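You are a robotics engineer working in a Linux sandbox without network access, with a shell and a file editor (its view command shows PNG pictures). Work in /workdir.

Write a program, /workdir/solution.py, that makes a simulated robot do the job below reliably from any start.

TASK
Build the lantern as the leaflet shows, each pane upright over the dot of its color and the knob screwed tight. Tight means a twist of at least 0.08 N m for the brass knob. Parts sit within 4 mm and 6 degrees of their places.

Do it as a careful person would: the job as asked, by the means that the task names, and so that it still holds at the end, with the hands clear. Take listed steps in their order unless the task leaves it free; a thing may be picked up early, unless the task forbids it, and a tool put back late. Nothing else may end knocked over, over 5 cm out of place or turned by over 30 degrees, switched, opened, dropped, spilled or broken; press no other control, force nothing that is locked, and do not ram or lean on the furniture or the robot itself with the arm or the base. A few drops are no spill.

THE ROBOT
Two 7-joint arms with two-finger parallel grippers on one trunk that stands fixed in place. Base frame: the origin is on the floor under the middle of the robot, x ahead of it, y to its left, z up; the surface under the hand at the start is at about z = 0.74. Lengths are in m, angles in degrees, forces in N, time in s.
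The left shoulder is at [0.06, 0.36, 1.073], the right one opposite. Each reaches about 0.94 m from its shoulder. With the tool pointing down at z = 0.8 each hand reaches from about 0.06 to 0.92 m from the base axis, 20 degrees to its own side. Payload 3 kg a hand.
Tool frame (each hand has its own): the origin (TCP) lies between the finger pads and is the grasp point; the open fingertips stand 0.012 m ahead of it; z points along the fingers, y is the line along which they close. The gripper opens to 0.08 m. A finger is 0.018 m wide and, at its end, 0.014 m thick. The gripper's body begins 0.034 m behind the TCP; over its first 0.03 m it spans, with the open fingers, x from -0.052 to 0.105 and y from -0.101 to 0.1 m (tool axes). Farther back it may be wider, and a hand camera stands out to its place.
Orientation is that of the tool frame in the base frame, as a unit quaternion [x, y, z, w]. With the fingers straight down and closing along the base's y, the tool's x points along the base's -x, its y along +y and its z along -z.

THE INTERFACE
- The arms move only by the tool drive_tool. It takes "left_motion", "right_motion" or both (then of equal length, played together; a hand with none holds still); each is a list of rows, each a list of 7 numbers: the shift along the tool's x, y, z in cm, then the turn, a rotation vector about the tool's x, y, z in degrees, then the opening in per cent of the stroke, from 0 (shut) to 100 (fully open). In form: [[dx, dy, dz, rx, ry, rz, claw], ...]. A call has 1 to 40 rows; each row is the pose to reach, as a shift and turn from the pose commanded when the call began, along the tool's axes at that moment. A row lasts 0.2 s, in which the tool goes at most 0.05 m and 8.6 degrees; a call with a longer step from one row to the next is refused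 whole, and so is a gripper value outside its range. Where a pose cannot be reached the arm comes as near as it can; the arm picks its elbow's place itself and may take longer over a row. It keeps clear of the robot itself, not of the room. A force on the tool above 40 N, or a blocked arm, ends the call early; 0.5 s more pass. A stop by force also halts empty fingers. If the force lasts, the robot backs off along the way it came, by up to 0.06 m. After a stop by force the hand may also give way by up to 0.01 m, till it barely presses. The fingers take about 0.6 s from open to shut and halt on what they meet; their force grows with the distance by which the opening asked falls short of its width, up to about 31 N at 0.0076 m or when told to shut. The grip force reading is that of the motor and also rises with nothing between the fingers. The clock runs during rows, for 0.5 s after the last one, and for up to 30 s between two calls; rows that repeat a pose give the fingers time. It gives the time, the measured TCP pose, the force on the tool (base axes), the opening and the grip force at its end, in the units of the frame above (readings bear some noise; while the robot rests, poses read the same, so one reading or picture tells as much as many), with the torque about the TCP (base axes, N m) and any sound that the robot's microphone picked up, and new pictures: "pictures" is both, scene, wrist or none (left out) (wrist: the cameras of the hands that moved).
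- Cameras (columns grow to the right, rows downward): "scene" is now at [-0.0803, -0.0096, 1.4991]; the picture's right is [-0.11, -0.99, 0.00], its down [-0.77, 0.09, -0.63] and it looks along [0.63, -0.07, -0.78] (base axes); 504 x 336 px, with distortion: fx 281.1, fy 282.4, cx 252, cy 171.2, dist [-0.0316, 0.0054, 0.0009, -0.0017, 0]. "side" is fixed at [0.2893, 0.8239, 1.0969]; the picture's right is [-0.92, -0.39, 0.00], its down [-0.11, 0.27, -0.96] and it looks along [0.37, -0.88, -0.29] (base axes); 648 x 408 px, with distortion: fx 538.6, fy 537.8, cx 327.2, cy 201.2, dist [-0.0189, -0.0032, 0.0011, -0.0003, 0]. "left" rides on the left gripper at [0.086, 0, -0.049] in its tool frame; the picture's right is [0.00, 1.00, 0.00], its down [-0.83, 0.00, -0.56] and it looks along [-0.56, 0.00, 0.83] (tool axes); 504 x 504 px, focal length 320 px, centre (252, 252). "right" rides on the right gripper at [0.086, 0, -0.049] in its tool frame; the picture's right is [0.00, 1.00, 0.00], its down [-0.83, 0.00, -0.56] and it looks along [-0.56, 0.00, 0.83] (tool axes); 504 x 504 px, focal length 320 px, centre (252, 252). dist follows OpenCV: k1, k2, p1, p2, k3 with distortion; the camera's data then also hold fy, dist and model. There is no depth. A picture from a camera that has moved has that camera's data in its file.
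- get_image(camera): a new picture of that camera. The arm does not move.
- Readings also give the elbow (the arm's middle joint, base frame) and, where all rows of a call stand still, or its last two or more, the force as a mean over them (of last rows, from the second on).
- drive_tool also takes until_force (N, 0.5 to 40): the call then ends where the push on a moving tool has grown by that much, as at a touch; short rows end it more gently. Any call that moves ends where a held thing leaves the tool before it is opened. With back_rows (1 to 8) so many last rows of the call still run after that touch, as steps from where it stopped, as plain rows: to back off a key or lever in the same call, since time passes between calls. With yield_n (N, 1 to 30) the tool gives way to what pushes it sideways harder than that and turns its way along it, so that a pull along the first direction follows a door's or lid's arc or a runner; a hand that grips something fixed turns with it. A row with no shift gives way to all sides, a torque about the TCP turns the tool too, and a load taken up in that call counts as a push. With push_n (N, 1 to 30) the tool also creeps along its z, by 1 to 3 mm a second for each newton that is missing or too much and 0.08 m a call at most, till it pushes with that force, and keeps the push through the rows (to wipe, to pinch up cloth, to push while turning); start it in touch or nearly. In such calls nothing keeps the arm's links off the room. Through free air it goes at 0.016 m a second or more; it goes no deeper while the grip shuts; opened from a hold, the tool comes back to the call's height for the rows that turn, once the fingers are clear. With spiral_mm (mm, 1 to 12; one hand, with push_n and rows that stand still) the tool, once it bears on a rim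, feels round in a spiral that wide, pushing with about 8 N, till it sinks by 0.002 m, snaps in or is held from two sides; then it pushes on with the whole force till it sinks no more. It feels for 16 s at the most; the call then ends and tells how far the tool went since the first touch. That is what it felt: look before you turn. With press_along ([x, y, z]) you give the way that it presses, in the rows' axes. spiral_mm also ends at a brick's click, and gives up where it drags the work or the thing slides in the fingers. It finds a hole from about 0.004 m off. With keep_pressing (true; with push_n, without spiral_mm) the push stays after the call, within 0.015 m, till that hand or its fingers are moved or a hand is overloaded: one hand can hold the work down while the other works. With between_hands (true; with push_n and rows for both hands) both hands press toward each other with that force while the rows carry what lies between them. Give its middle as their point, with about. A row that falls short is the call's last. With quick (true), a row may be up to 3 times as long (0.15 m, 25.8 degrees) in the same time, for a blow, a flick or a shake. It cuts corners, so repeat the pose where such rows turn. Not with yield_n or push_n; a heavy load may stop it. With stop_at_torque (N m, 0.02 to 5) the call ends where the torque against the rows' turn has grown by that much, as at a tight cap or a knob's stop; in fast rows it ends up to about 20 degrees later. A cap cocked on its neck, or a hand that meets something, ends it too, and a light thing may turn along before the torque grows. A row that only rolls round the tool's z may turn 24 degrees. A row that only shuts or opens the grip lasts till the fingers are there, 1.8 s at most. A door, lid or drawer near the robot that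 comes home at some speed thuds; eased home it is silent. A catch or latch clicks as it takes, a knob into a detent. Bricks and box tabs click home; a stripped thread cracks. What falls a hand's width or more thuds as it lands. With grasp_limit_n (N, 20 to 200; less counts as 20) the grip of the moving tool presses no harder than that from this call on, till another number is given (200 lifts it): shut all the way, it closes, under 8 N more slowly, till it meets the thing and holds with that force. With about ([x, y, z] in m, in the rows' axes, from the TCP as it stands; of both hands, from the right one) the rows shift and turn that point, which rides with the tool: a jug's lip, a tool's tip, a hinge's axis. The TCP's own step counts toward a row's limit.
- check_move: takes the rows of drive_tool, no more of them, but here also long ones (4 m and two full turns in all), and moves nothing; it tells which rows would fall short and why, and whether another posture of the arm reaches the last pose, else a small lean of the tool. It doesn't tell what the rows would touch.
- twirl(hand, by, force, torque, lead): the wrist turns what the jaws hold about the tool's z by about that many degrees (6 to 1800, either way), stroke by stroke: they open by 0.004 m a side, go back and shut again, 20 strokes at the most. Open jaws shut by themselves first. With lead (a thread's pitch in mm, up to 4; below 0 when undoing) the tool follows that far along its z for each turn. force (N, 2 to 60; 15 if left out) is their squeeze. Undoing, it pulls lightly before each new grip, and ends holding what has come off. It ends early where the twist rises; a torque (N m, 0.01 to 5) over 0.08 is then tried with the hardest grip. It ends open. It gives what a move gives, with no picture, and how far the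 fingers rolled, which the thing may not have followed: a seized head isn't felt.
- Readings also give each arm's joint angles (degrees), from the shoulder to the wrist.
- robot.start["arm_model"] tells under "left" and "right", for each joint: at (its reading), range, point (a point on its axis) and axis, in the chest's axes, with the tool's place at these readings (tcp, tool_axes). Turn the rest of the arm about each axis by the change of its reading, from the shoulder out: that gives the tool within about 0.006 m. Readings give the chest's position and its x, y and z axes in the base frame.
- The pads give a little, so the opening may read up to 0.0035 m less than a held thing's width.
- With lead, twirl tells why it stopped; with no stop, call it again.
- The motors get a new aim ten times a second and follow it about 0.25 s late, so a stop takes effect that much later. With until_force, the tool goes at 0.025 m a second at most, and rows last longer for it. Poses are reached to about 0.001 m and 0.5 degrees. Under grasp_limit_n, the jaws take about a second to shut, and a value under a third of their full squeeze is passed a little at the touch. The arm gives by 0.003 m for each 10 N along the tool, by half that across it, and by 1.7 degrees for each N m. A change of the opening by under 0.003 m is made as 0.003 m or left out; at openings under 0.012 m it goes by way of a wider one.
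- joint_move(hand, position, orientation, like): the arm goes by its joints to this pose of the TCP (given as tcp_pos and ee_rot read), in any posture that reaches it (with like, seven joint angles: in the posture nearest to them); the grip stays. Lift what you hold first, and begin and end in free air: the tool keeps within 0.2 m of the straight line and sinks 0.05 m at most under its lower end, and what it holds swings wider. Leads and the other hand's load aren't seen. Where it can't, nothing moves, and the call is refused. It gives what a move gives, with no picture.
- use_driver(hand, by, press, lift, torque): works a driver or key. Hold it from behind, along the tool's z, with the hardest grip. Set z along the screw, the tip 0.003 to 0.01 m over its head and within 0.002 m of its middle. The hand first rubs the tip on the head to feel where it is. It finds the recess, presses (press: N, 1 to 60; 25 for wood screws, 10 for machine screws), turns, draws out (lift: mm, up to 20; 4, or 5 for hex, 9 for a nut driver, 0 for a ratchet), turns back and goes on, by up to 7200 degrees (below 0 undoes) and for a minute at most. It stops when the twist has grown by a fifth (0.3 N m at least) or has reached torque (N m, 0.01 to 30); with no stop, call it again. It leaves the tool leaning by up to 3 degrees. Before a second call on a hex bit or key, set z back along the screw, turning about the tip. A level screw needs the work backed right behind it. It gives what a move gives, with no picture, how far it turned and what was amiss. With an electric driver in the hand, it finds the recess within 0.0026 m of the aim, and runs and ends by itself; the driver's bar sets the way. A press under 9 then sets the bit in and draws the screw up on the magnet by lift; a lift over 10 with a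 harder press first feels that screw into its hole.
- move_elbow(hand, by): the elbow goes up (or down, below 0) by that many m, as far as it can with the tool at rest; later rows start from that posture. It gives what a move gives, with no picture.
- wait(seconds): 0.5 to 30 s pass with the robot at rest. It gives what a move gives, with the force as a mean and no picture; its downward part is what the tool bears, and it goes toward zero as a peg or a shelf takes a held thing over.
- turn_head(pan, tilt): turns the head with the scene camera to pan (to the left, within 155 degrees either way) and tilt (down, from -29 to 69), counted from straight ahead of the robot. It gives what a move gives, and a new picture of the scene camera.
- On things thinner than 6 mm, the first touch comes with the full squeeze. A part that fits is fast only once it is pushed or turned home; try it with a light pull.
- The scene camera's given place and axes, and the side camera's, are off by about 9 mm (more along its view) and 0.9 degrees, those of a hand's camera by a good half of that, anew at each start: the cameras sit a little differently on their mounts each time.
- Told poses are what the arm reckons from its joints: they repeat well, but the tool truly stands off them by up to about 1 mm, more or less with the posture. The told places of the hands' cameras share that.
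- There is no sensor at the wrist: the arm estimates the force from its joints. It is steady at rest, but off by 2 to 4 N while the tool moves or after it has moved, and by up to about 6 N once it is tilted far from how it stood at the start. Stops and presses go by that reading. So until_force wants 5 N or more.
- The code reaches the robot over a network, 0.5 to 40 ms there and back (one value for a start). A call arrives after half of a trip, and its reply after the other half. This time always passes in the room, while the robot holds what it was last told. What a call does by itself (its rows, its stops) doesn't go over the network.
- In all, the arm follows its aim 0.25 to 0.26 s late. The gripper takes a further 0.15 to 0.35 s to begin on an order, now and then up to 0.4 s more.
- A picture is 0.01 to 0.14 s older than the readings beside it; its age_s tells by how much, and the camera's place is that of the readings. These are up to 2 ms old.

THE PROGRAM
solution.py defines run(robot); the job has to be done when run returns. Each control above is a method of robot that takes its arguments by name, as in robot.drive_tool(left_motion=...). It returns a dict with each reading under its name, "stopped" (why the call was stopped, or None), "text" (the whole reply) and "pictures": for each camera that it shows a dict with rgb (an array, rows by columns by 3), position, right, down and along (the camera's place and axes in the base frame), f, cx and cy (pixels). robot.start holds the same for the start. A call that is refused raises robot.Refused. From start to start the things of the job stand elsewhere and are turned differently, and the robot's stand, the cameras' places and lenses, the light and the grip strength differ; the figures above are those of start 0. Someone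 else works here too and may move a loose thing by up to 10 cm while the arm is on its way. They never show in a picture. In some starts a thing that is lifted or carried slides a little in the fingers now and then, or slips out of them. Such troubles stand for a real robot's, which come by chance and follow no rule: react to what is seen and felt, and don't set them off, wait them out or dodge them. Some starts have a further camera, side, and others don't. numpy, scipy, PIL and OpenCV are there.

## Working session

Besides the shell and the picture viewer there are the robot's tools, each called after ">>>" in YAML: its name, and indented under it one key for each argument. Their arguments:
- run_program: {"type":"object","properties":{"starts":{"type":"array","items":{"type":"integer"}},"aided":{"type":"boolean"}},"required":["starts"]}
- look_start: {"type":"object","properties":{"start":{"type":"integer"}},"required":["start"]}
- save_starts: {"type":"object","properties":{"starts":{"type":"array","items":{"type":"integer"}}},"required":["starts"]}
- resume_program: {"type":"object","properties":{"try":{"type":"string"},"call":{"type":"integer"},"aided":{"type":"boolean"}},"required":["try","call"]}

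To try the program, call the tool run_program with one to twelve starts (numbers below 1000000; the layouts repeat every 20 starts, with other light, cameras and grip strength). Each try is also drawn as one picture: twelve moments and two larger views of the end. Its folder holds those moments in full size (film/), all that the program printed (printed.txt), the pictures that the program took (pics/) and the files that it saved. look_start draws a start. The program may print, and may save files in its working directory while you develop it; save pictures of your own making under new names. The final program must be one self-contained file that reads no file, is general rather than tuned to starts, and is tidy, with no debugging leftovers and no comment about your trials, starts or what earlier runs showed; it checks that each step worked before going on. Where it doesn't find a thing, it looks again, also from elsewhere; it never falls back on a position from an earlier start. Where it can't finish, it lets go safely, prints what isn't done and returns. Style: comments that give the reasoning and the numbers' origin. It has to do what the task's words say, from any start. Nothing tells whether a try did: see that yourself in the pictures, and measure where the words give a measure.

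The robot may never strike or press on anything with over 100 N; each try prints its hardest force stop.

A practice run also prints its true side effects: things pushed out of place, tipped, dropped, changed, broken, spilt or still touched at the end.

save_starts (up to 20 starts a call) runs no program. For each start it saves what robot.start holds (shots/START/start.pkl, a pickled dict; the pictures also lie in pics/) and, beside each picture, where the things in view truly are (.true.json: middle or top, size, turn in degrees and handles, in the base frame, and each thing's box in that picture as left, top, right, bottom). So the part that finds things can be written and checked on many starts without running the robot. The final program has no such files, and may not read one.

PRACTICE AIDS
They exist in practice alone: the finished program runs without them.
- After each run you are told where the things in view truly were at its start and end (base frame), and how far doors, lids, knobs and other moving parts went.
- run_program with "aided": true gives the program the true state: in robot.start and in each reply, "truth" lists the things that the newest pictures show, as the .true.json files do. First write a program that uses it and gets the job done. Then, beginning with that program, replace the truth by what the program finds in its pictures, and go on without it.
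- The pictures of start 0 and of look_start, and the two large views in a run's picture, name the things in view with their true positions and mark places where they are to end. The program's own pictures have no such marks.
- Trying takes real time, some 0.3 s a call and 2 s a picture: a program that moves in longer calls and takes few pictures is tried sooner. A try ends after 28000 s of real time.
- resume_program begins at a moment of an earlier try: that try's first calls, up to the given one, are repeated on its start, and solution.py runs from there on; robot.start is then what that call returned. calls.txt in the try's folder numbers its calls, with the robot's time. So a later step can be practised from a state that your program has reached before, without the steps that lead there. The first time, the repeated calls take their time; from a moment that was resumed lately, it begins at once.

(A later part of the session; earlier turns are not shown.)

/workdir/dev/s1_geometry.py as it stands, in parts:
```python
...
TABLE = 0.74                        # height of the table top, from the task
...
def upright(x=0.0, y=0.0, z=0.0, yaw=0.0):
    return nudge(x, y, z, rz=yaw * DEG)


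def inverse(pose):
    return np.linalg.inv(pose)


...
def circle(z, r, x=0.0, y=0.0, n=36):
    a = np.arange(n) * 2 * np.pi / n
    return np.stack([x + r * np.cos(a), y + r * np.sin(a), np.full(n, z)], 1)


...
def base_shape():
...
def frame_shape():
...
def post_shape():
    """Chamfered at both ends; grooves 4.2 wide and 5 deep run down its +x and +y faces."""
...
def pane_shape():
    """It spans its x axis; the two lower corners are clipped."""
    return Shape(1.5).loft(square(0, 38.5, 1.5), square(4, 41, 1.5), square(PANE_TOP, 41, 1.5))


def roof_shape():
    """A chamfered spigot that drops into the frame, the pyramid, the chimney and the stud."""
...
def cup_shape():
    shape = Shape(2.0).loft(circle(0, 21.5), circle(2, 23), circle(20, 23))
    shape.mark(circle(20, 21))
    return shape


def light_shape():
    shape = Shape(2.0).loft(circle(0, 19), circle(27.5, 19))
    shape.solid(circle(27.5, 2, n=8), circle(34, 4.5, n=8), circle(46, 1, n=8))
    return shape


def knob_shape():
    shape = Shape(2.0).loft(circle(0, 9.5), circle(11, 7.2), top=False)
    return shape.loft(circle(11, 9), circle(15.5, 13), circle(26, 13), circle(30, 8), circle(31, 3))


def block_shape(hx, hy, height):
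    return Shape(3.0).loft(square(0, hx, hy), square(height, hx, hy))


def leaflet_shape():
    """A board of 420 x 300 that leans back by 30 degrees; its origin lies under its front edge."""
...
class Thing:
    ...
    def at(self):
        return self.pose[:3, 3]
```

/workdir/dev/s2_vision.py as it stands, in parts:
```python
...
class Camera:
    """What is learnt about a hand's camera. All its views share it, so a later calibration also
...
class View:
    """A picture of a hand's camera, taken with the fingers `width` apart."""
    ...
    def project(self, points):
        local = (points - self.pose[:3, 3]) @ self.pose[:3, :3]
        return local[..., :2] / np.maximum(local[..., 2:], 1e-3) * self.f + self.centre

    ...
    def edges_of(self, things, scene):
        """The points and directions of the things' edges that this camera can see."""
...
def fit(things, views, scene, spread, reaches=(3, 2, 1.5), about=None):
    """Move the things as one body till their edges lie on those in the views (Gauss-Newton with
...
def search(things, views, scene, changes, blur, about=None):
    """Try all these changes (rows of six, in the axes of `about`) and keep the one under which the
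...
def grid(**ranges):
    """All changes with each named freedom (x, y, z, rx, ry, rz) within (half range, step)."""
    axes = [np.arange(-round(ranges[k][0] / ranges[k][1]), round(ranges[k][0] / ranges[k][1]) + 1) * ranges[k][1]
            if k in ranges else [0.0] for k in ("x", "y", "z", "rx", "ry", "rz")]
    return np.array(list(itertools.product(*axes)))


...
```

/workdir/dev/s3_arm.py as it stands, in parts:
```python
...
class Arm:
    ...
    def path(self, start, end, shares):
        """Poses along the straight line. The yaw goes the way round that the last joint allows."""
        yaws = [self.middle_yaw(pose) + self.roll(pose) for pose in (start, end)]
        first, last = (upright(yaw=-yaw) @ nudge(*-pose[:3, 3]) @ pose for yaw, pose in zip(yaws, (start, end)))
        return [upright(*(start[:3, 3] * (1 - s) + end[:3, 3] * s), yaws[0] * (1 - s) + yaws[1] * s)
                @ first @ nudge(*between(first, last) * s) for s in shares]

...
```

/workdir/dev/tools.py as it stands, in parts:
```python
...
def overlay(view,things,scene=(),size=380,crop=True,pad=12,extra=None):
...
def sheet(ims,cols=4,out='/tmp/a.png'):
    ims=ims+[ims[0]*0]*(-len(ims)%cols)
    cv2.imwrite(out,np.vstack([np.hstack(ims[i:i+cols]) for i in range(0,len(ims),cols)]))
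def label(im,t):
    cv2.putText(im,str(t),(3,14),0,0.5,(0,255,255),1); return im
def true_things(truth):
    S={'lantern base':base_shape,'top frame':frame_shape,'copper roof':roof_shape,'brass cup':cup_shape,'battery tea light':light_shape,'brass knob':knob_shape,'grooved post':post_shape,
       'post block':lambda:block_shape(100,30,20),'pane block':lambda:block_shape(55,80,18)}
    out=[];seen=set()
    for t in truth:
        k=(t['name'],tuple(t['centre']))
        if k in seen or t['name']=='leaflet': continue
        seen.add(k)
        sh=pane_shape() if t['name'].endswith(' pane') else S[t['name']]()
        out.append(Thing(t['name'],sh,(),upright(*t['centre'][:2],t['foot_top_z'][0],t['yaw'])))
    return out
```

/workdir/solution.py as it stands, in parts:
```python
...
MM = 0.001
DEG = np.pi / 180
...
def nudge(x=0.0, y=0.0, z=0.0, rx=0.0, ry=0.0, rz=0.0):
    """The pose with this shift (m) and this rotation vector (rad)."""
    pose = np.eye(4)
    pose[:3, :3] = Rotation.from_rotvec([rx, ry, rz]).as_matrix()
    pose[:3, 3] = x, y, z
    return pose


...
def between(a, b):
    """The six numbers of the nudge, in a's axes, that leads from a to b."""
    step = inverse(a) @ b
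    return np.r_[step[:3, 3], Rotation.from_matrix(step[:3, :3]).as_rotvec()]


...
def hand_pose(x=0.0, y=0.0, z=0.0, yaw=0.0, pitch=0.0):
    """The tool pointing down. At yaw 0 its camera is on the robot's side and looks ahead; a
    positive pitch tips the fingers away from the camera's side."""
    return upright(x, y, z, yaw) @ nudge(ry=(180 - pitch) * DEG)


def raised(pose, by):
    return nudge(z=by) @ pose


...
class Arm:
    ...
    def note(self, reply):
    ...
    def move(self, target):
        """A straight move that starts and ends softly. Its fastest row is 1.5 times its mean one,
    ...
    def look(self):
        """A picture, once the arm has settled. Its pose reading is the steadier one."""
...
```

```bash
cd /workdir && cut -c1-200 runs/008_start0/log.txt | head -75
cat > dev/see.py <<'E'
# see.py RUN cols size idx[:names][:b][:n]...   overlays of recorded views (b: poses before the fit, n: no overlay)
exec(open('/workdir/dev/tools.py').read())
SH={'base':base_shape(),'top frame':frame_shape(),'roof':roof_shape(),'cup':cup_shape(),'tea light':light_shape(),'knob':knob_shape(),'post':post_shape(),'post block':block_shape(100,30,20),'pane block':block_shape(55,80,18),'leaflet':leaflet_shape()}
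PS=pane_shape()
def load(run): return pickle.load(open(glob.glob(f'/workdir/runs/{run}*/rec.pkl')[0] if not os.path.isdir(f'/workdir/runs/{run}') else f'/workdir/runs/{run}/rec.pkl','rb'))
def view_of(r,key='scene'):
    c=Camera(); c.mount=r['mount']; c.grey=r['grey']; T=r['told']
    v=View(dict(right=T[:3,0],down=T[:3,1],along=T[:3,2],position=T[:3,3],f=320.,cx=252,cy=252,rgb=cv2.imdecode(r['jpg'],1)[...,::-1]),c,r['width'])
    return v,[Thing(n,SH.get(n,PS),(),p) for n,p in r.get(key,r['before'])]
if __name__=='__main__':
    rec=load(sys.argv[1]); ims=[]
    for a in sys.argv[4:]:
        a=a.split(':'); v,sc=view_of(rec[int(a[0])],'before' if 'b' in a[2:] else 'scene')
        size=int(sys.argv[3])
        if len(a)>1 and a[1][:1].isdigit():
            x0,y0,w=map(int,a[1].split(',')); k=size/w
            o=cv2.resize(v.rgb[y0:y0+w,x0:x0+w,::-1].astype(np.uint8),(size,size),interpolation=cv2.INTER_CUBIC)
            if 'n' not in a[2:]:
                for u in (v.project(v.edges_of(sc,sc)[0])-[x0,y0]+.5)*k-.5: cv2.circle(o,(int(round(u[0])),int(round(u[1]))),1,(0,255,0),-1)
        else:
            th=[t for t in sc if len(a)<2 or not a[1] or any(n in t.name for n in a[1].split('+'))]
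            o=overlay(v,th,sc,size,len(a)>1 and bool(a[1])) if 'n' not in a[2:] else cv2.resize(v.rgb[...,::-1].astype(np.uint8),(size,size))
        ims.append(label(o,a[0]))
    sheet(ims,int(sys.argv[2]))
E
python dev/see.py 008_start0 3 500 12 13 14 15 16 16:base+cup
```

```text
  21.4 #2   locate base 0.87 [0.651 0.019 0.736] 29
  21.4 #2     fit leaflet 1 0.94 [0.3 1.0 0.0][0.00 0.00 -0.16]
  44.0 #6 calibrate 0.7 [0.6 -5.6 -5.6][-0.02 -0.08 -0.04]
  48.7 #6   right MOVE  err [2.6 2.0 0.3][0.11 -0.23 0.11] F [-1.5, 0.2, -1.4] w 0.0801 
  55.2 #7   locate base 0.90 [0.641 0.016 0.734] 29
  76.9 #11 calibrate 0.8 [2.9 1.7 -3.9][-0.48 -0.15 0.15]
  76.9 #11     fit leaflet 1 0.82 [0.4 1.4 -0.0][0.00 0.00 -0.15]
  76.9 #11   locate post block 0.62 [0.627 0.303 0.740] 72
  76.9 #11   locate pane block 0.66 [0.607 -0.181 0.740] 62
  76.9 #11   locate top frame 0.94 [0.442 0.208 0.740] 10
  76.9 #11   locate roof 0.79 [0.522 -0.434 0.740] -12
  76.9 #11   locate cup 0.52 [0.412 -0.095 0.740] 0
  76.9 #11   locate tea light 0.83 [0.493 0.026 0.740] 0
  76.9 #11   locate knob 0.54 [0.454 -0.339 0.740] 0
  76.9 #11 TAKE cup right roll -7 [0.412 -0.095 0.740]
  97.5 #12     fit cup 1 0.94 [0.2 -1.4 1.4][0.00 0.00 0.00]
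  97.5 #12    track cup True colour 0.66 [-1.3 0.1 1.4][0.00 0.00 0.00]
  99.8 #13     fit cup 1 0.94 [-0.2 -0.4 1.3][0.00 0.00 0.00]
  99.8 #13    track cup True colour 0.61 [-0.2 -0.4 -0.1][0.00 0.00 0.00]
 102.3 #13   right feel  err [0.2 -0.7 -1.1][0.16 -0.02 -0.14] F [-1.2, -1.4, 0.4] w 0.062 
 103.8 #13   fingers 0 0.0462 31.0
 103.8 #13  took True [-0.2 0.4 -1.2][0.09 0.07 -0.14]
 111.1 #14     fit cup 1 0.96 [0.1 -0.4 0.3][0.03 -0.09 0.00]
 111.1 #14    hold 0.9575757575757575 [0.1 -0.4 0.3][0.03 -0.09 0.00] w 0.0462
 111.1 #14     fit base 1 0.85 [0.3 -0.2 0.6][0.00 0.00 -0.06]
 111.1 #14    track base True colour 0.88 [-1.1 0.5 0.6][0.00 0.00 -0.06]
 111.1 #14    goal off nominal [0.0 0.0 0.0][0.00 0.00 -0.00] part off goal [1.3 -0.9 40.5][0.15 0.08 -0.04]
 113.2 #15     fit cup 1 0.99 [0.0 0.1 -0.0][0.08 0.01 -0.00]
 113.2 #15    hold 0.9878787878787879 [0.0 0.1 -0.0][0.08 0.01 -0.00] w 0.0462
 113.2 #15     fit base 1 0.84 [-0.1 -0.1 0.7][0.00 0.00 -0.03]
 113.2 #15    track base True colour 0.88 [-0.1 -0.1 0.1][0.00 0.00 -0.03]
 113.2 #15    goal off nominal [0.0 0.0 0.0][0.00 0.00 0.00] part off goal [0.4 -0.3 20.7][0.22 0.09 -0.02]
 115.2 #16     fit cup 1 0.89 [-0.0 -0.0 0.0][0.04 0.04 -0.00]
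 115.2 #16    hold 0.8909090909090909 [-0.0 -0.0 0.0][0.04 0.04 -0.00] w 0.0462
 115.2 #16     fit base 1 0.85 [-0.0 -0.3 0.9][0.00 0.00 0.02]
 115.2 #16    track base True colour 0.86 [-0.0 -0.3 0.2][0.00 0.00 0.02]
 115.2 #16    goal off nominal [0.0 0.0 0.0][0.00 0.00 -0.00] part off goal [-0.6 0.2 10.8][-0.28 -0.31 -0.03]
 117.7 #16   right feel stopped in row 5 (right hand): the force on the tool changed by as much as was asked; the commanded pose now l err [0.1 0.3 -17.2][-0.23 -0.04 -0.27] F [-1.0, -1.1, -2.5] w 0.0
 123.5 #17     fit cup 1 0.49 [-0.1 -0.4 0.0][0.82 -0.28 0.00]
 123.5 #17    hold 0.49079754601226994 [-0.1 -0.4 0.0][0.82 -0.28 0.00] w 0.0464
 123.5 #17     fit base 1 0.79 [-0.0 0.4 0.0][0.00 0.00 -0.02]
 123.5 #17    track base True colour 0.89 [2.0 1.0 -0.8][0.00 0.00 -0.02]
 123.5 #17    goal off nominal [0.0 0.0 0.0][0.00 0.00 0.00] part off goal [-0.7 -3.1 42.3][0.81 -0.57 0.36]
 125.6 #18     fit cup 1 0.50 [0.1 0.2 -0.1][0.48 -0.23 0.00]
 125.6 #18    hold 0.5030674846625767 [0.1 0.2 -0.1][0.48 -0.23 0.00] w 0.0464
 125.6 #18     fit base 1 0.73 [0.0 -0.0 -0.1][0.00 0.00 0.05]
 125.6 #18    track base True colour 0.87 [0.0 -0.0 -0.1][0.00 0.00 0.05]
 125.6 #18    goal off nominal [0.0 0.0 0.0][0.00 0.00 0.00] part off goal [0.2 0.5 20.5][0.46 -0.31 -0.03]
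 127.6 #19     fit cup 1 0.50 [-0.0 -0.0 -0.0][0.06 -0.06 0.00]
 127.6 #19    hold 0.49693251533742333 [-0.0 -0.0 -0.0][0.06 -0.06 0.00] w 0.0464
 127.6 #19     fit base 1 0.74 [-0.3 -0.1 0.2][0.00 0.00 0.01]
 127.6 #19    track base True colour 0.81 [-0.3 -0.1 0.2][0.00 0.00 0.01]
 127.6 #19    goal off nominal [0.0 0.0 0.0][0.00 0.00 -0.00] part off goal [0.1 -0.4 10.8][0.09 0.18 -0.05]
 129.9 #19   right feel stopped in row 4 (right hand): the force on the tool changed by as much as was asked; the commanded pose now l err [-0.1 -0.2 -17.8][-0.15 -0.02 0.18] F [-1.1, -0.8, 0.2] w 0.0
 135.8 #20     fit cup 1 0.51 [0.0 -0.0 0.1][0.03 -0.04 0.00]
 135.8 #20    hold 0.50920245398773 [0.0 -0.0 0.1][0.03 -0.04 0.00] w 0.0464
 135.8 #20     fit base 1 0.72 [-0.2 -0.0 0.2][0.00 0.00 -0.08]
 135.8 #20    track base True colour 0.90 [-0.2 -0.0 0.0][0.00 0.00 -0.08]
 135.8 #20    goal off nominal [0.0 0.0 0.0][0.00 0.00 -0.00] part off goal [0.2 -0.5 41.0][-0.08 -0.22 0.07]
 137.8 #21     fit cup 1 0.48 [-0.0 -0.0 0.0][-0.09 -0.00 0.00]
 137.8 #21    hold 0.48466257668711654 [-0.0 -0.0 0.0][-0.09 -0.00 0.00] w 0.0464
 137.8 #21     fit base 1 0.64 [-0.2 -0.0 0.2][0.00 0.00 0.01]
 137.8 #21    track base True colour 0.88 [-0.2 -0.0 0.1][0.00 0.00 0.01]
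 137.8 #21    goal off nominal [-0.0 0.0 0.0][0.00 0.00 -0.00] part off goal [-0.2 -0.3 20.8][-0.14 0.30 0.05]
 139.8 #22     fit cup 1 0.51 [0.0 -0.0 -0.1][0.20 -0.09 0.00]
 139.8 #22    hold 0.50920245398773 [0.0 -0.0 -0.1][0.20 -0.09 0.00] w 0.0464
 139.8 #22     fit base 1 0.83 [-0.4 -0.2 0.8][0.00 0.00 0.04]
 139.8 #22    track base True colour 0.80 [-0.4 -0.2 0.5][0.00 0.00 0.04]
 139.8 #22    goal off nominal [0.0 0.0 0.0][0.00 0.00 0.00] part off goal [0.9 1.2 10.3][0.51 -0.25 0.02]
 142.4 #22   right feel stopped in row 5 (right hand): the force on the tool changed by as much as was asked; the commanded pose now l err [0.1 -0.1 -16.5][-0.12 -0.09 -0.02] F [-1.2, -0.6, 0.7] w 0.0
```

View /tmp/a.png

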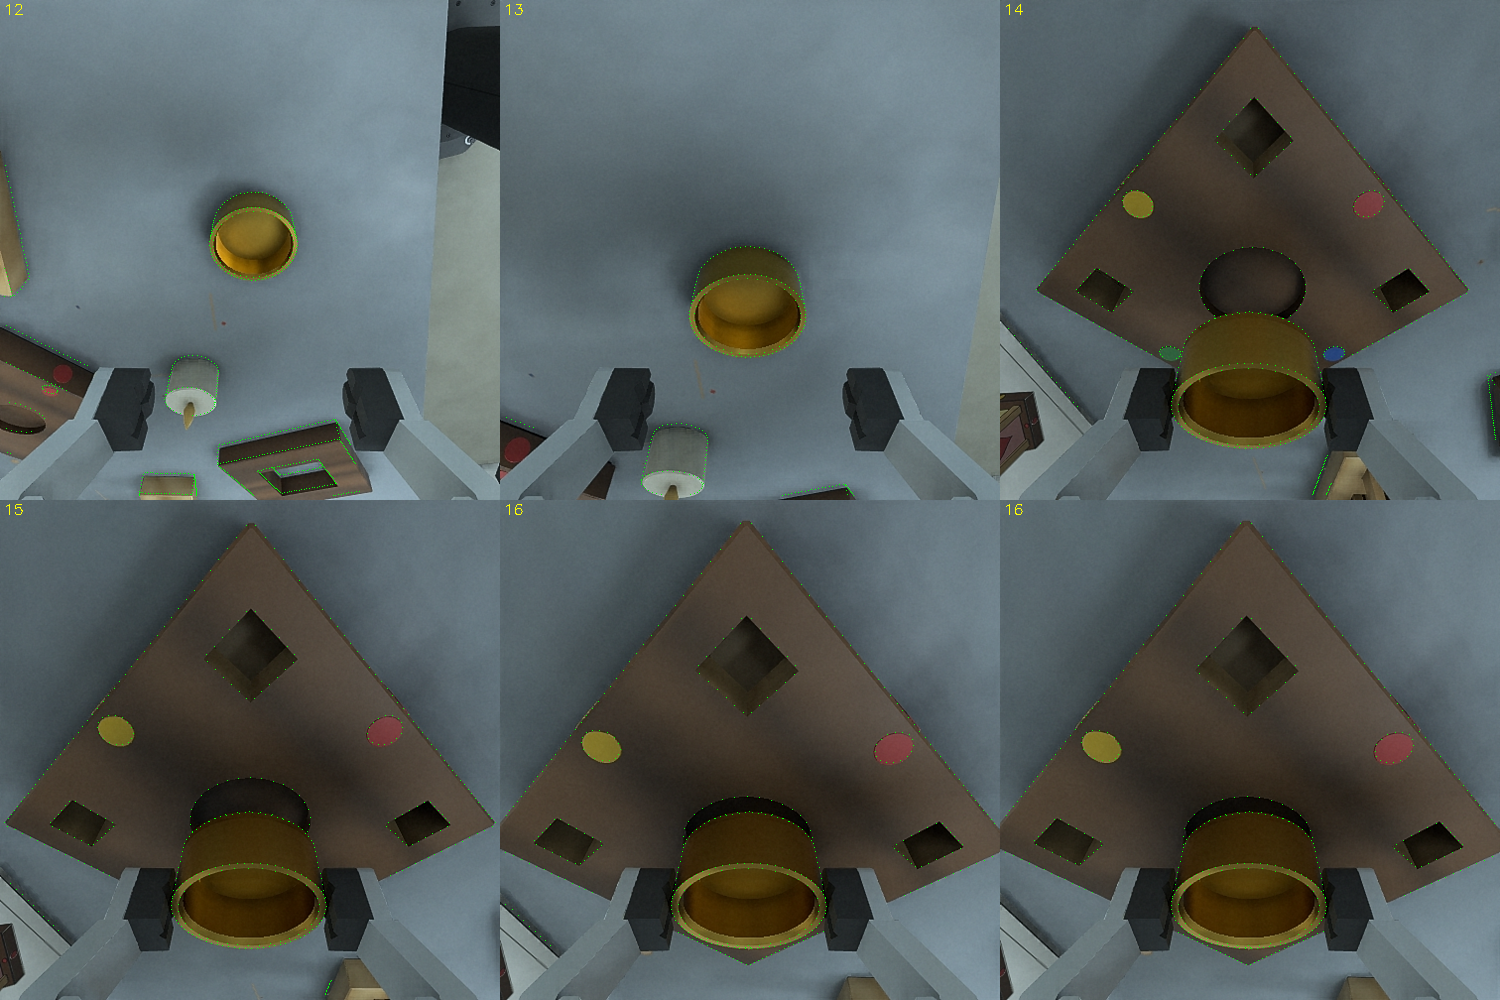

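```bash
cd /workdir && python dev/see.py 008_start0 3 500 14:150,220,220 17:150,220,220 17:150,220,220:n 16:150,240,220:n 19:150,240,220:n 22:150,240,220:n; grep -h "feel\|hold\|goal" runs/008_start2/log.txt | cut -c1-260 | sed 's/the force.*now l//' | head -20
```

```text
  93.1 #13   left feel  err [0.0 -0.5 0.8][0.18 0.14 -0.21] F [2.4, 2.1, 2.0] w 0.0619 
 101.1 #14    hold 0.5636363636363636 [-0.3 0.0 0.3][0.47 -0.18 -0.00] w 0.0464
 101.1 #14    goal off nominal [0.0 -0.0 0.0][0.00 0.00 -0.00] part off goal [-1.0 -4.6 37.2][0.35 0.04 -0.05]
 103.1 #15    hold 0.6303030303030303 [0.3 1.3 0.7][1.76 -0.68 -0.00] w 0.0464
 103.1 #15    goal off nominal [0.0 -0.0 0.0][0.00 0.00 -0.00] part off goal [0.4 0.5 21.9][1.49 -0.95 -0.02]
 105.1 #16    hold 0.6848484848484848 [-0.1 0.8 -0.1][0.90 -0.33 -0.00] w 0.0464
 105.1 #16    goal off nominal [-0.0 0.0 0.0][0.00 0.00 0.00] part off goal [0.3 0.7 10.9][0.92 -0.13 -0.04]
 108.0 #16   left feel stopped in row 7 (left hand): i err [1.0 -0.8 -14.9][0.04 0.25 0.08] F [3.3, 4.2, 2.1] w 0.0464 cup z 20.8
 114.0 #17    hold 0.6545454545454545 [0.2 -0.2 -0.0][0.30 -0.11 -0.00] w 0.0464
 114.0 #17    goal off nominal [0.0 0.0 0.0][0.00 0.00 -0.00] part off goal [1.6 -2.7 38.1][0.30 -0.18 -0.26]
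 116.0 #18    hold 0.6606060606060606 [-0.2 -0.3 -0.3][-0.39 -0.05 0.01] w 0.0464
 116.0 #18    goal off nominal [0.0 0.0 0.0][0.00 0.00 0.00] part off goal [0.1 -0.6 20.7][-0.55 -0.07 0.25]
 118.0 #19    hold 0.6606060606060606 [0.0 0.4 0.1][0.11 0.01 -0.00] w 0.0464
 118.0 #19    goal off nominal [-0.0 -0.0 0.0][0.00 0.00 -0.00] part off goal [-0.3 0.6 10.6][0.06 -0.20 0.26]
 120.8 #19   left feel stopped in row 6 (left hand): i err [1.6 -0.5 -14.9][0.23 0.30 0.13] F [0.5, 1.5, 3.2] w 0.0464 cup z 20.8
 126.8 #20    hold 0.7090909090909091 [0.1 -0.3 0.0][0.04 -0.20 0.01] w 0.0464
 126.8 #20    goal off nominal [-0.0 0.0 0.0][0.00 0.00 0.00] part off goal [-0.8 -4.0 38.5][-0.40 -0.26 0.29]
 128.8 #21    hold 0.6909090909090909 [-0.0 0.0 -0.0][-0.03 -0.05 0.00] w 0.0464
 128.8 #21    goal off nominal [0.0 0.0 0.0][0.00 0.00 -0.00] part off goal [0.3 -0.5 20.5][0.06 -0.48 0.24]
 130.8 #22    hold 0.6666666666666666 [0.0 0.3 0.1][0.13 0.02 -0.01] w 0.0464
```

View /tmp/a.png

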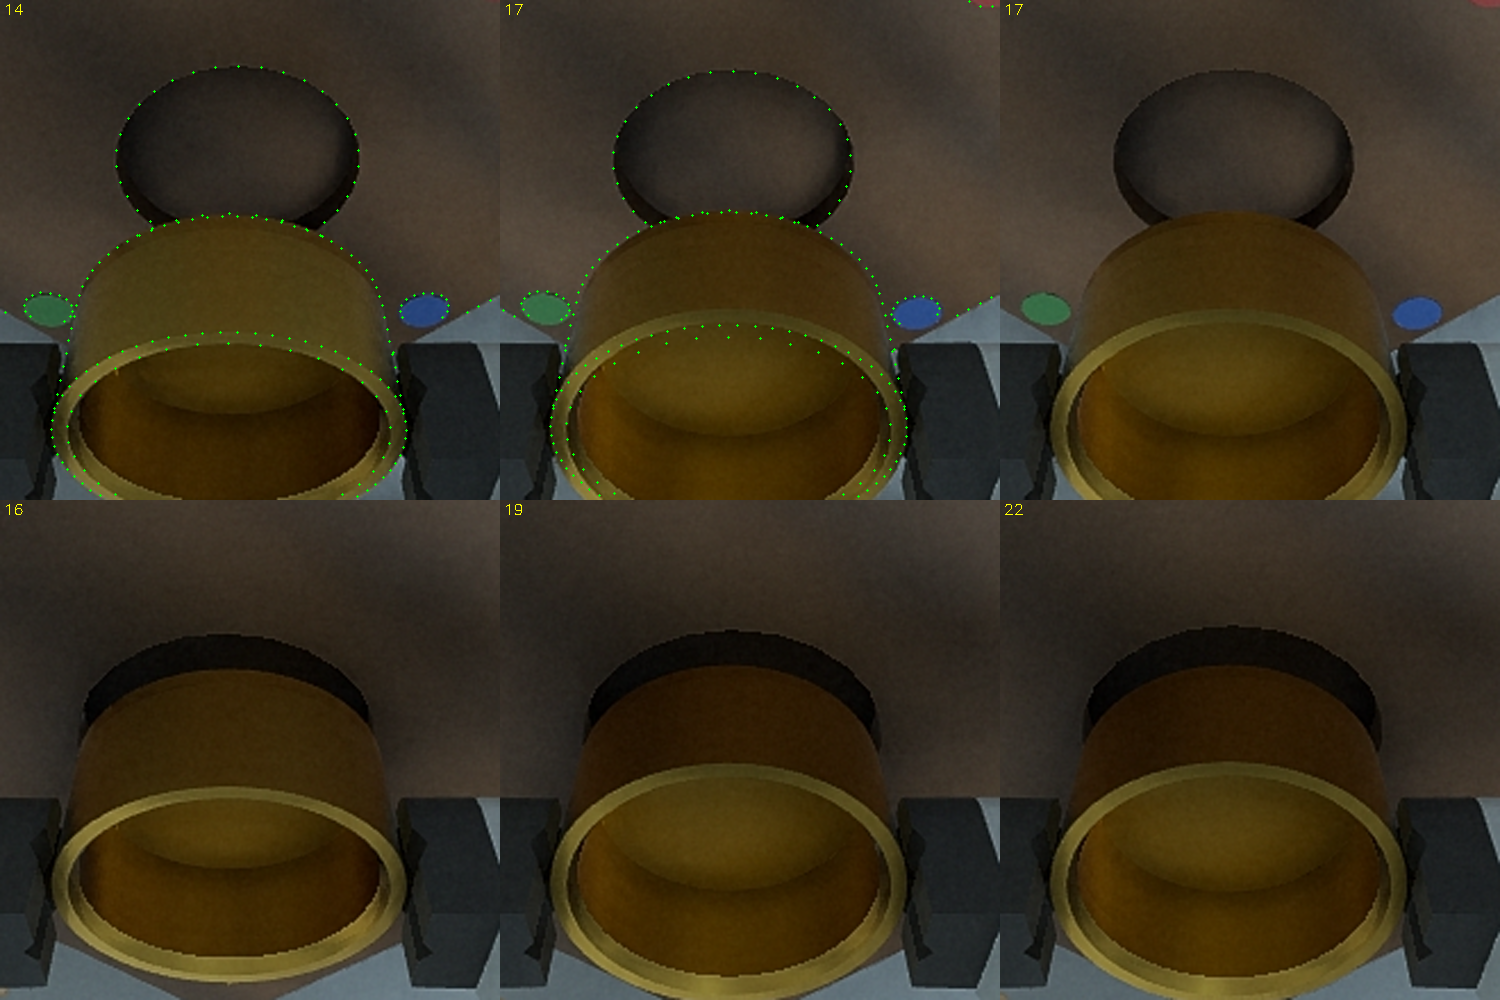

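```bash
cd /workdir && grep -h "feel" runs/008_start2/log.txt | head -2 | cut -c1-200; grep -n "stopped" runs/008_start2/calls.txt | head -3 | cut -c1-400; cat dev/s[0-3]_*.py > solution.py; cat >> solution.py <<'E'

def run(robot):
    np.set_printoptions(suppress=True,precision=2,linewidth=200)
    arm=Arm(robot,'right'); rng=np.random.default_rng(0)
    arm.move(hand_pose(.6,-.05,.98,60))
    arm.look(); C=arm.pose; M0=arm.pose
    out=[]
    def rows(ps): 
        return robot.drive_tool(right_motion=[[*(between(C,p)*np.repeat([100,1/DEG],3)).tolist(),100] for p in ps])
    for mode in ('one','two','lat-then-vert','rot'):
        for k in range(8):
            d=np.r_[rng.uniform(-1,1,2),-4 if k%4 else 12]*MM
            T=nudge(*d)@C
            if mode=='rot': T=T@nudge(0,0,0,*rng.uniform(-.3,.3,3)*DEG)
            if mode=='one': r=rows([T])
            elif mode=='two': r=rows(arm.path(C,T,[.25,.5,.75,1]))
            else: r=rows([raised(T,-d[2]/2),T])
            C=T; arm.note(r); R=arm.pose; arm.look()
            e=between(C,arm.pose); e2=between(arm.pose,R)
            out.append('%s d %s err %s %s read-view %s %s'%(mode,d*1000,e[:3]*1000,e[3:]/DEG,e2[:3]*1000,e2[3:]/DEG))
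    open('log.txt','w').write('\n'.join(out))
E
```

```text
  93.1 #13   left feel  err [0.0 -0.5 0.8][0.18 0.14 -0.21] F [2.4, 2.1, 2.0] w 0.0619 
 108.0 #16   left feel stopped in row 7 (left hand): the force on the tool changed by as much as was asked; the commanded pose now li err [1.0 -0.8 -14.9][0.04 0.25 0.08] F [3.3, 4.2, 2.1] w 0.0464 cu
```

>>> run_program:
  starts: [0]

```text
start 0: the program ran to its end; ended at 68 s after 99 calls; force stops 0; side effects: none; picture: runs/009_start0/film.png
truly, at the start (base frame, m): lantern base middle [0.643, 0.018, 0.752], turned -62.0 degrees; brass cup middle [0.412, -0.093, 0.75], turned 155.0 degrees; battery tea light middle [0.493, 0.027, 0.763], turned -83.0 degrees; grooved post middle [0.65, 0.375, 0.807], turned -108.0 degrees; grooved post middle [0.634, 0.327, 0.807], turned 162.0 degrees; grooved post middle [0.619, 0.28, 0.807], turned -108.0 degrees; grooved post middle [0.603, 0.232, 0.807], turned 162.0 degrees; red heart pane middle [0.625, -0.19, 0.794], turned -118.0 degrees; yellow star pane middle [0.554, -0.152, 0.794], turned -118.0 degrees; green fir pane middle [0.66, -0.209, 0.794], turned -118.0 degrees; blue flower pane middle [0.589, -0.171, 0.794], turned -118.0 degrees; top frame middle [0.442, 0.209, 0.749], turned 10.0 degrees; copper roof middle [0.521, -0.434, 0.771], turned 78.0 degrees; brass knob middle [0.453, -0.338, 0.755], turned -110.0 degrees; post block middle [0.627, 0.304, 0.75], turned -108.0 degrees; pane block middle [0.607, -0.181, 0.749], turned -118.0 degrees
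truly, at the end (base frame, m): lantern base middle [0.643, 0.018, 0.752], turned -62.0 degrees; brass cup middle [0.412, -0.093, 0.75], turned 155.0 degrees; battery tea light middle [0.493, 0.027, 0.763], turned -83.0 degrees; grooved post middle [0.65, 0.375, 0.807], turned -108.0 degrees; grooved post middle [0.634, 0.327, 0.807], turned 162.0 degrees; grooved post middle [0.619, 0.28, 0.807], turned -108.0 degrees; grooved post middle [0.603, 0.232, 0.807], turned 162.0 degrees; red heart pane middle [0.625, -0.19, 0.794], turned -118.0 degrees; yellow star pane middle [0.554, -0.152, 0.794], turned -118.0 degrees; green fir pane middle [0.66, -0.209, 0.794], turned -118.0 degrees; blue flower pane middle [0.589, -0.171, 0.794], turned -118.0 degrees; top frame middle [0.442, 0.209, 0.749], turned 10.0 degrees; copper roof middle [0.521, -0.434, 0.771], turned 78.0 degrees; brass knob middle [0.453, -0.338, 0.755], turned -110.0 degrees; pane block middle [0.607, -0.181, 0.749], turned -118.0 degrees; post block middle [0.627, 0.304, 0.75], turned -108.0 degrees
```

```bash
cd /workdir && cat runs/009_start0/log.txt
```

```text
one d [ 0.27 -0.46 12.  ] err [0.67 0.33 0.5 ] [-0.01 -0.   -0.03] read-view [-0.23  0.41  0.09] [-0.05 -0.02  0.07]
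one d [-0.92 -0.97 -4.  ] err [ 0.16 -0.21  0.49] [-0.02 -0.01 -0.03] read-view [-0.02  0.17  0.1 ] [0.06 0.05 0.06]
one d [ 0.63  0.83 -4.  ] err [0.18 0.34 0.09] [-0.   -0.01 -0.  ] read-view [-0.4   0.55  0.2 ] [0.04 0.05 0.04]
one d [ 0.21  0.46 -4.  ] err [ 0.46  0.14 -0.  ] [-0.01 -0.   -0.04] read-view [-0.13  0.58  0.09] [0.05 0.04 0.07]
one d [ 0.09  0.87 12.  ] err [-0.01  0.38  0.31] [-0.02  0.   -0.02] read-view [-0.06  0.31 -0.52] [0.06 0.04 0.06]
one d [ 0.63 -0.99 -4.  ] err [0.45 0.15 0.01] [-0.    0.   -0.02] read-view [-0.01  0.41 -0.12] [0.05 0.04 0.06]
one d [ 0.71 -0.93 -4.  ] err [ 0.29 -0.1  -0.08] [-0.    0.01 -0.02] read-view [-0.02  0.42 -0.03] [0.05 0.03 0.05]
one d [ 0.46 -0.65 -4.  ] err [-0.01  0.49  0.32] [ 0.01  0.01 -0.02] read-view [-0.25  0.43 -0.24] [0.03 0.03 0.06]
two d [ 0.73  0.08 12.  ] err [0.27 0.25 0.2 ] [-0.01 -0.   -0.02] read-view [-0.28  0.33 -0.11] [0.05 0.04 0.06]
two d [-0.4  -0.15 -4.  ] err [-0.24  0.07 -0.11] [-0.01 -0.01 -0.02] read-view [-0.13  0.6   0.2 ] [0.05 0.05 0.05]
two d [-0.94 -0.75 -4.  ] err [-0.42  0.22 -0.29] [-0.    0.01 -0.01] read-view [ 0.01  0.07 -0.22] [0.05 0.03 0.04]
two d [ 0.34  0.29 -4.  ] err [-0.42  0.04  0.1 ] [ 0.01  0.   -0.02] read-view [0.17 0.56 0.18] [0.03 0.04 0.05]
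two d [ 0.23 -0.23 12.  ] err [ 0.01  0.91 -0.11] [-0.01 -0.   -0.03] read-view [-0.28  0.31 -0.31] [ 0.01 -0.11  0.07]
two d [ 0.99  0.96 -4.  ] err [0.3  0.48 0.09] [-0.   -0.01 -0.02] read-view [-0.31  0.47  0.2 ] [0.04 0.05 0.06]
two d [ 0.37  0.3  -4.  ] err [0.41 0.06 0.21] [-0.01  0.01 -0.03] read-view [-0.14  0.58  0.28] [0.05 0.03 0.07]
two d [ 0.38 -0.22 -4.  ] err [-0.14 -0.27 -0.11] [-0.   -0.01 -0.01] read-view [0.13 0.47 0.2 ] [0.04 0.05 0.05]
lat-then-vert d [-0.73  0.44 12.  ] err [0.2  0.22 0.31] [-0.03  0.01 -0.  ] read-view [-0.28  0.56 -0.53] [ 0.03 -0.13  0.04]
lat-then-vert d [ 0.05 -0.38 -4.  ] err [-0.05  0.76 -0.2 ] [-0.    0.   -0.02] read-view [-0.1   0.47  0.18] [0.04 0.04 0.06]
lat-then-vert d [-0.03  0.78 -4.  ] err [0.51 0.4  0.27] [-0.   -0.02 -0.02] read-view [0.   0.41 0.01] [0.04 0.06 0.06]
lat-then-vert d [ 0.87 -0.28 -4.  ] err [-0.22  0.09 -0.21] [-0.01 -0.01 -0.01] read-view [-0.1   0.25 -0.1 ] [0.05 0.05 0.05]
lat-then-vert d [ 0.14 -0.36 12.  ] err [-0.14  0.35  0.19] [ 0.   -0.   -0.04] read-view [-0.1   0.44 -0.21] [-0.   -0.11  0.07]
lat-then-vert d [ 0.19 -0.32 -4.  ] err [ 0.1   0.21 -0.29] [-0.01  0.01 -0.04] read-view [-0.15  0.35 -0.32] [0.05 0.03 0.07]
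lat-then-vert d [-0.22  0.78 -4.  ] err [-0.29  0.16  0.2 ] [-0.02  0.   -0.02] read-view [-0.19  0.51  0.09] [0.06 0.04 0.05]
lat-then-vert d [-0.55  0.25 -4.  ] err [ 0.07  0.27 -0.27] [-0.01  0.02 -0.03] read-view [-0.15  0.59  0.26] [0.05 0.02 0.06]
rot d [-0.83  0.67 12.  ] err [-0.21 -0.02 -0.23] [-0.17  0.14  0.24] read-view [-0.34  0.53  0.62] [ 0.1  -0.04 -0.01]
rot d [-0.88 -0.33 -4.  ] err [ 0.32  0.13 -0.04] [-0.18 -0.24  0.07] read-view [-0.44  0.39 -0.17] [-0.03  0.04 -0.02]
rot d [-0.54 -0.9  -4.  ] err [ 0.09  0.35 -0.35] [-0.13 -0.06  0.31] read-view [-0.23  0.13 -0.16] [ 0.05 -0.06 -0.02]
rot d [ 0.16 -0.4  -4.  ] err [ 0.67 -0.04  0.33] [-0.23  0.1   0.04] read-view [-0.05  0.62  0.06] [ 0.04 -0.04 -0.01]
rot d [-0.27 -0.79 12.  ] err [-0.29  0.44  0.16] [-0.32 -0.13  0.09] read-view [ 0.02  0.57 -0.37] [ 0.05 -0.06 -0.03]
rot d [ 0.91 -0.   -4.  ] err [-0.03  0.37  0.14] [-0.27 -0.22  0.28] read-view [ 0.03  0.5  -0.05] [-0.01  0.06  0.06]
rot d [ 0.9  -0.08 -4.  ] err [-0.01  0.13 -0.32] [-0.42 -0.19  0.26] read-view [-0.41  0.4   0.01] [ 0.04 -0.07  0.05]
rot d [ 0.57 -0.17 -4.  ] err [0.3  0.29 0.51] [ 0.11 -0.09 -0.  ] read-view [-0.19  0.48 -0.43] [-0.03  0.04  0.06]
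```

```bash
cd /workdir && ls runs/009_start0/pics | head -8; cat runs/009_start0/pics/$(ls runs/009_start0/pics | grep json | tail -1); cat > /tmp/n.py <<'E'
exec(open('/workdir/dev/tools.py').read())
import json,re
fs=[f for f in sorted(glob.glob('/workdir/runs/009_start0/pics/*right.png')) if '000_' not in f]
cam=Camera(); cam.mount=nudge(*np.array([.6,-5.6,-5.6])*MM)
L=open('/workdir/runs/009_start0/log.txt').read().split('\n')
err=np.array([[float(x) for x in re.search(r'err \[(.*?)\]',l).group(1).split()] for l in L])
base=Thing('b',base_shape(),(),upright(.643,.018,TABLE,28)); out=[]
for f in fs:
    j=json.load(open(f[:-4]+'.json')); j['rgb']=cv2.imread(f)[...,::-1]
    v=View(j,cam,.08); search([base],[v],[],grid(x=(.004,.001),y=(.004,.001)),1.5) if not out else 0
    q=fit([base],[v],[],[.003,.003,.003,0,0,.02]); out.append(base.at@v.tool[:3,:3]*1000)
out=np.array(out)[1:25]; out-=out.mean(0); e=err[:24]-err[:24].mean(0)
print(len(fs),q); print('told-cmd std',e.std(0),'base apparent std',out.std(0),'true-cmd std',(e-out).std(0))
E
python /tmp/n.py
```

```text
000_left.json
000_left.png
000_right.json
000_right.png
000_scene.json
000_scene.png
000_side.json
000_side.png
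{"position": [0.5597, -0.1264, 1.0283], "right": [-0.8592, 0.5115, -0.0104], "down": [0.4176, 0.713, 0.5633], "along": [0.2955, 0.4796, -0.8262], "f": 320.3, "cx": 252.0, "cy": 252.0, "age_s": 0.029}33 0.9346938775510204
told-cmd std [0.29 0.26 0.23] base apparent std [0.24 0.2  0.16] true-cmd std [0.37 0.34 0.26]
```

```bash
cd /workdir && cat >> /tmp/n.py <<'E'
print(np.c_[e,out]); print([np.corrcoef(e[:,k],out[:,k])[0,1].round(2) for k in range(3)],[np.corrcoef(e[1:,k],out[:-1,k])[0,1].round(2) for k in range(3)],[np.corrcoef(e[:-1,k],out[1:,k])[0,1].round(2) for k in range(3)])
print(fs[:4])
E
python /tmp/n.py
```

```text
33 0.9346938775510204
told-cmd std [0.29 0.26 0.23] base apparent std [0.24 0.2  0.16] true-cmd std [0.37 0.34 0.26]
[[ 0.58  0.09  0.43 -0.07  0.02  0.11]
 [ 0.07 -0.45  0.42 -0.26  0.32  0.12]
 [ 0.09  0.1   0.02 -0.44  0.21  0.25]
 [ 0.37 -0.1  -0.07  0.14 -0.04 -0.06]
 [-0.1   0.14  0.24  0.09  0.13 -0.01]
 [ 0.36 -0.09 -0.06  0.11 -0.03  0.16]
 [ 0.2  -0.34 -0.15  0.1  -0.09 -0.12]
 [-0.1   0.25  0.25  0.32 -0.4   0.14]
 [ 0.18  0.01  0.13  0.25 -0.05 -0.32]
 [-0.33 -0.17 -0.18 -0.06  0.03 -0.08]
 [-0.51 -0.02 -0.36 -0.02  0.14  0.03]
 [-0.51 -0.2   0.03 -0.14 -0.37  0.22]
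 [-0.08  0.67 -0.18  0.13  0.17 -0.12]
 [ 0.21  0.24  0.02 -0.11 -0.17  0.01]
 [ 0.32 -0.18  0.14 -0.03 -0.23 -0.13]
 [-0.23 -0.51 -0.18 -0.41 -0.07  0.12]
 [ 0.11 -0.02  0.24  0.03  0.28 -0.08]
 [-0.14  0.52 -0.27  0.05 -0.03  0.22]
 [ 0.42  0.16  0.2  -0.3  -0.07  0.07]
 [-0.31 -0.15 -0.28 -0.44  0.25  0.1 ]
 [-0.23  0.11  0.12  0.17 -0.35  0.04]
 [ 0.01 -0.03 -0.36  0.4   0.03 -0.27]
 [-0.38 -0.08  0.13  0.11  0.33 -0.21]
 [-0.02  0.03 -0.34  0.4  -0.01 -0.19]]
[np.float64(0.05), np.float64(-0.07), np.float64(0.16)] [np.float64(-0.1), np.float64(0.06), np.float64(0.21)] [np.float64(-0.38), np.float64(-0.19), np.float64(0.11)]
['/workdir/runs/009_start0/pics/003_right.png', '/workdir/runs/009_start0/pics/007_right.png', '/workdir/runs/009_start0/pics/010_right.png', '/workdir/runs/009_start0/pics/013_right.png']
```

```bash
cd /workdir && cat > /tmp/n2.py <<'E'
exec(open('/workdir/dev/tools.py').read())
rec=pickle.load(open('runs/007_start1/rec.pkl','rb')); cam=Camera()
for a,b in zip(rec,rec[1:]):
    if a['tag']=='base1' and b['tag']=='base2':
        base=Thing('b',base_shape(),(),upright(.633,.012,TABLE,-179)); P=[]
        for r in (a,b):
            v=View(r['pic'],cam,.08); search([base],[v],[],grid(x=(.009,.001),y=(.009,.001)),1.5)
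            fit([base],[v],[],[.005,.005,.005,0,0,.02]);q=fit([base],[v],[],[.005,.005,.005,0,0,.02]); P.append((v.tool,base.at.copy()))
        print('%.2f told diff'%q,(P[1][0]-P[0][0])[:3,3]*1000,between(P[0][0],P[1][0])[3:]/DEG,'base diff',(P[1][1]-P[0][1])*1000, 'read-view',(np.array(b['read'][b['h']+'_tcp_pos'])-P[1][0][:3,3])@P[1][0][:3,:3]*1000)
E
python /tmp/n2.py
```

```text
0.96 told diff [-0. -0. -0.] [0. 0. 0.] base diff [-0.03 -0.02  0.06] read-view [ 0.28 -0.67  0.12]
0.93 told diff [-0.  0. -0.] [-0.  0. -0.] base diff [-0.01 -0.12  0.11] read-view [ 0.24 -0.78  0.32]
0.90 told diff [-0.   -0.01  0.  ] [ 0.01 -0.    0.  ] base diff [-0.01 -0.02  0.02] read-view [-1.02 -0.98  0.02]
0.97 told diff [ 0.01 -0.   -0.  ] [-0.    0.    0.01] base diff [0.02 0.01 0.03] read-view [0.04 0.56 0.03]
0.89 told diff [ 0.  -0.1  0.1] [-0. -0. -0.] base diff [-0.03 -0.07  0.07] read-view [ 0.16 -0.78 -0.  ]
0.95 told diff [-0. -0. -0.] [-0.  0.  0.] base diff [ 0.01  0.02 -0.  ] read-view [0.43 0.13 0.52]
0.89 told diff [-0.01  0.01 -0.11] [-0.01  0.01 -0.  ] base diff [ 0.04  0.08 -0.16] read-view [ 0.73 -0.27  0.74]
0.90 told diff [-0.   0.   0.1] [ 0.  0. -0.] base diff [-0.02 -0.03  0.13] read-view [-0.09  1.14  0.33]
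0.96 told diff [-0.1  0.   0. ] [-0.  0.  0.] base diff [-0.09 -0.    0.  ] read-view [ 0.15 -1.19  0.25]
0.89 told diff [-0.1 -0.1 -0. ] [-0.    0.    0.01] base diff [-0.07 -0.08  0.06] read-view [1.04 0.48 0.37]
```

```bash
cd /workdir && cat > /tmp/n3.py <<'E'
exec(open('/workdir/dev/tools.py').read())
import json
fs=[f for f in sorted(glob.glob('/workdir/runs/009_start0/pics/*right.json')) if '000_' not in f]
for f in fs:
    j=json.load(open(f)); j['rgb']=np.zeros((4,4,3)); v=View(j,Camera(),.08)
    print(np.array(j['position'])*1000, Rotation.from_matrix((inverse(hand_pose(yaw=60))@v.tool)[:3,:3]).as_rotvec(degrees=True))
E
python /tmp/n3.py; head -c 1500 runs/009_start0/calls.txt; ls runs/009_start0
```

```text
[ 558.2 -124.4 1029.1] [ 0.16  0.07 -0.19]
[ 557.9 -125.3 1040.6] [ 0.15  0.07 -0.22]
[ 557.7 -126.1 1036.6] [ 0.14  0.07 -0.22]
[ 557.8 -125.  1033. ] [ 0.16  0.07 -0.2 ]
[ 558.1 -124.9 1029.1] [ 0.15  0.07 -0.23]
[ 558.2 -123.5 1040.8] [ 0.14  0.08 -0.22]
[ 558.8 -125.  1037.1] [ 0.15  0.08 -0.22]
[ 559.8 -125.9 1033.2] [ 0.15  0.09 -0.21]
[ 559.9 -126.  1028.8] [ 0.16  0.09 -0.22]
[ 560.7 -126.3 1040.9] [ 0.15  0.07 -0.22]
[ 560.7 -126.1 1037.2] [ 0.15  0.07 -0.21]
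[ 559.7 -126.6 1033.4] [ 0.15  0.08 -0.2 ]
[ 560.2 -126.4 1029. ] [ 0.17  0.08 -0.21]
[ 559.5 -126.6 1041.2] [ 0.14  0.07 -0.23]
[ 560.7 -126.1 1037. ] [ 0.15  0.07 -0.22]
[ 561.4 -126.1 1032.9] [ 0.15  0.08 -0.22]
[ 562.3 -126.  1029.2] [ 0.15  0.07 -0.21]
[ 561.  -125.6 1040.8] [ 0.13  0.08 -0.2 ]
[ 560.7 -125.5 1037.3] [ 0.16  0.08 -0.21]
[ 560.7 -125.4 1032.8] [ 0.16  0.06 -0.22]
[ 562.2 -125.2 1029.3] [ 0.14  0.07 -0.21]
[ 562.1 -125.5 1040.9] [ 0.16  0.07 -0.23]
[ 562.3 -126.1 1037.4] [ 0.15  0.08 -0.23]
[ 562.3 -125.  1032.9] [ 0.14  0.08 -0.21]
[ 561.5 -125.  1029.4] [ 0.14  0.09 -0.22]
[ 560.4 -123.9 1041.3] [0.15 0.06 0.27]
[ 559.1 -125.  1036.5] [-0.06 -0.35  0.27]
[ 558.5 -125.6 1032.8] [-0.07 -0.36  0.27]
[ 558.7 -126.7 1028.1] [-0.06 -0.37  0.27]
[ 558.5 -126.4 1040.3] [-0.08 -0.35  0.28]
[ 558.7 -126.3 1036.3] [-0.07 -0.37  0.77]
[ 559.8 -126.5 1032.8] [-0.07 -0.34  0.77]
[ 559.7 -126.4 1028.3] [ 0.6  -0.11  0.76]
1 3.1 s drive_tool
2 4.2 s wait
3 4.2 s get_image
4 4.9 s drive_tool
5 5.9 s wait
6 5.9 s get_image
7 6.7 s drive_tool
8 7.7 s wait
9 7.7 s get_image
10 8.4 s drive_tool
11 9.4 s wait
12 9.4 s get_image
13 10.2 s drive_tool
14 11.2 s wait
15 11.2 s get_image
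16 11.9 s drive_tool
17 12.9 s wait
18 13.0 s get_image
19 13.7 s drive_tool
20 14.7 s wait
21 14.7 s get_image
22 15.4 s drive_tool
23 16.5 s wait
24 16.5 s get_image
25 17.2 s drive_tool
26 18.2 s wait
27 18.2 s get_image
28 19.6 s drive_tool
29 20.6 s wait
30 20.6 s get_image
31 21.9 s drive_tool
32 22.9 s wait
33 23.0 s get_image
34 24.3 s drive_tool
35 25.3 s wait
36 25.3 s get_image
37 26.6 s drive_tool
38 27.7 s wait
39 27.7 s get_image
40 29.0 s drive_tool
41 30.0 s wait
42 30.0 s get_image
43 31.4 s drive_tool
44 32.4 s wait
45 32.4 s get_image
46 33.7 s drive_tool
47 34.7 s wait
48 34.8 s get_image
49 36.1 s drive_tool
50 37.1 s wait
51 37.1 s get_image
52 38.0 s drive_tool
53 39.0 s wait
54 39.1 s get_image
55 40.0 s drive_tool
56 41.0 s wait
57 41.0 s get_image
58 42.0 s drive_tool
59 43.0 s wait
60 43.0 s get_image
61 43.9 s drive_tool
62 44.9 s wait
63 44.9 s get_image
64 45.9 s drive_tool
65 46.9 s wait
66 46.9 s get_image
67 47.8 s drive_tool
68 48.8 s wait
69 48.9 s get_image
70 49.8 s drive_tool
71 50.8 s wait
72 50.8 s get_image
73 51.7 s drive_tool
74 52.8 s wait
75 52.8 s get_image
76 53.7 s drive_tool
77 54.7 s wait
78 54.7 s get_image
79 55.6 s drive_tool
80 56.7 s wait
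81 56.7 s get_image
82 57.6 scalls.txt
film
film.png
log.txt
pics
printed.txt
solution.py
```

```bash
cd /workdir && sed -i 's/out.append(base.at@v.tool\[:3,:3\]\*1000)/out.append((base.at-[.643,.018,.74])@v.tool[:3,:3]*1000)/; s/^print(np.c_\[e,out\]); //' /tmp/n.py && python /tmp/n.py; cat >> /tmp/n3.py <<'E'
P=np.array([json.load(open(f))['position'] for f in fs])[:25]*1000
for q in (.5,.8,1,1.25,2): print(q,np.abs(np.exp(2j*np.pi*P/q).mean(0)))
E
python /tmp/n3.py | tail -5
```

```text
33 0.9346938775510204
told-cmd std [0.29 0.26 0.23] base apparent std [0.13 0.12 0.13] true-cmd std [0.33 0.28 0.24]
[np.float64(-0.11), np.float64(0.06), np.float64(0.23)] [np.float64(-0.18), np.float64(-0.07), np.float64(0.19)] [np.float64(-0.47), np.float64(-0.02), np.float64(0.18)]
['/workdir/runs/009_start0/pics/003_right.png', '/workdir/runs/009_start0/pics/007_right.png', '/workdir/runs/009_start0/pics/010_right.png', '/workdir/runs/009_start0/pics/013_right.png']
0.5 [0.38 0.43 0.13]
0.8 [0.39 0.2  0.07]
1 [0.09 0.23 0.27]
1.25 [0.23 0.29 0.24]
2 [0.3  0.08 0.76]
```

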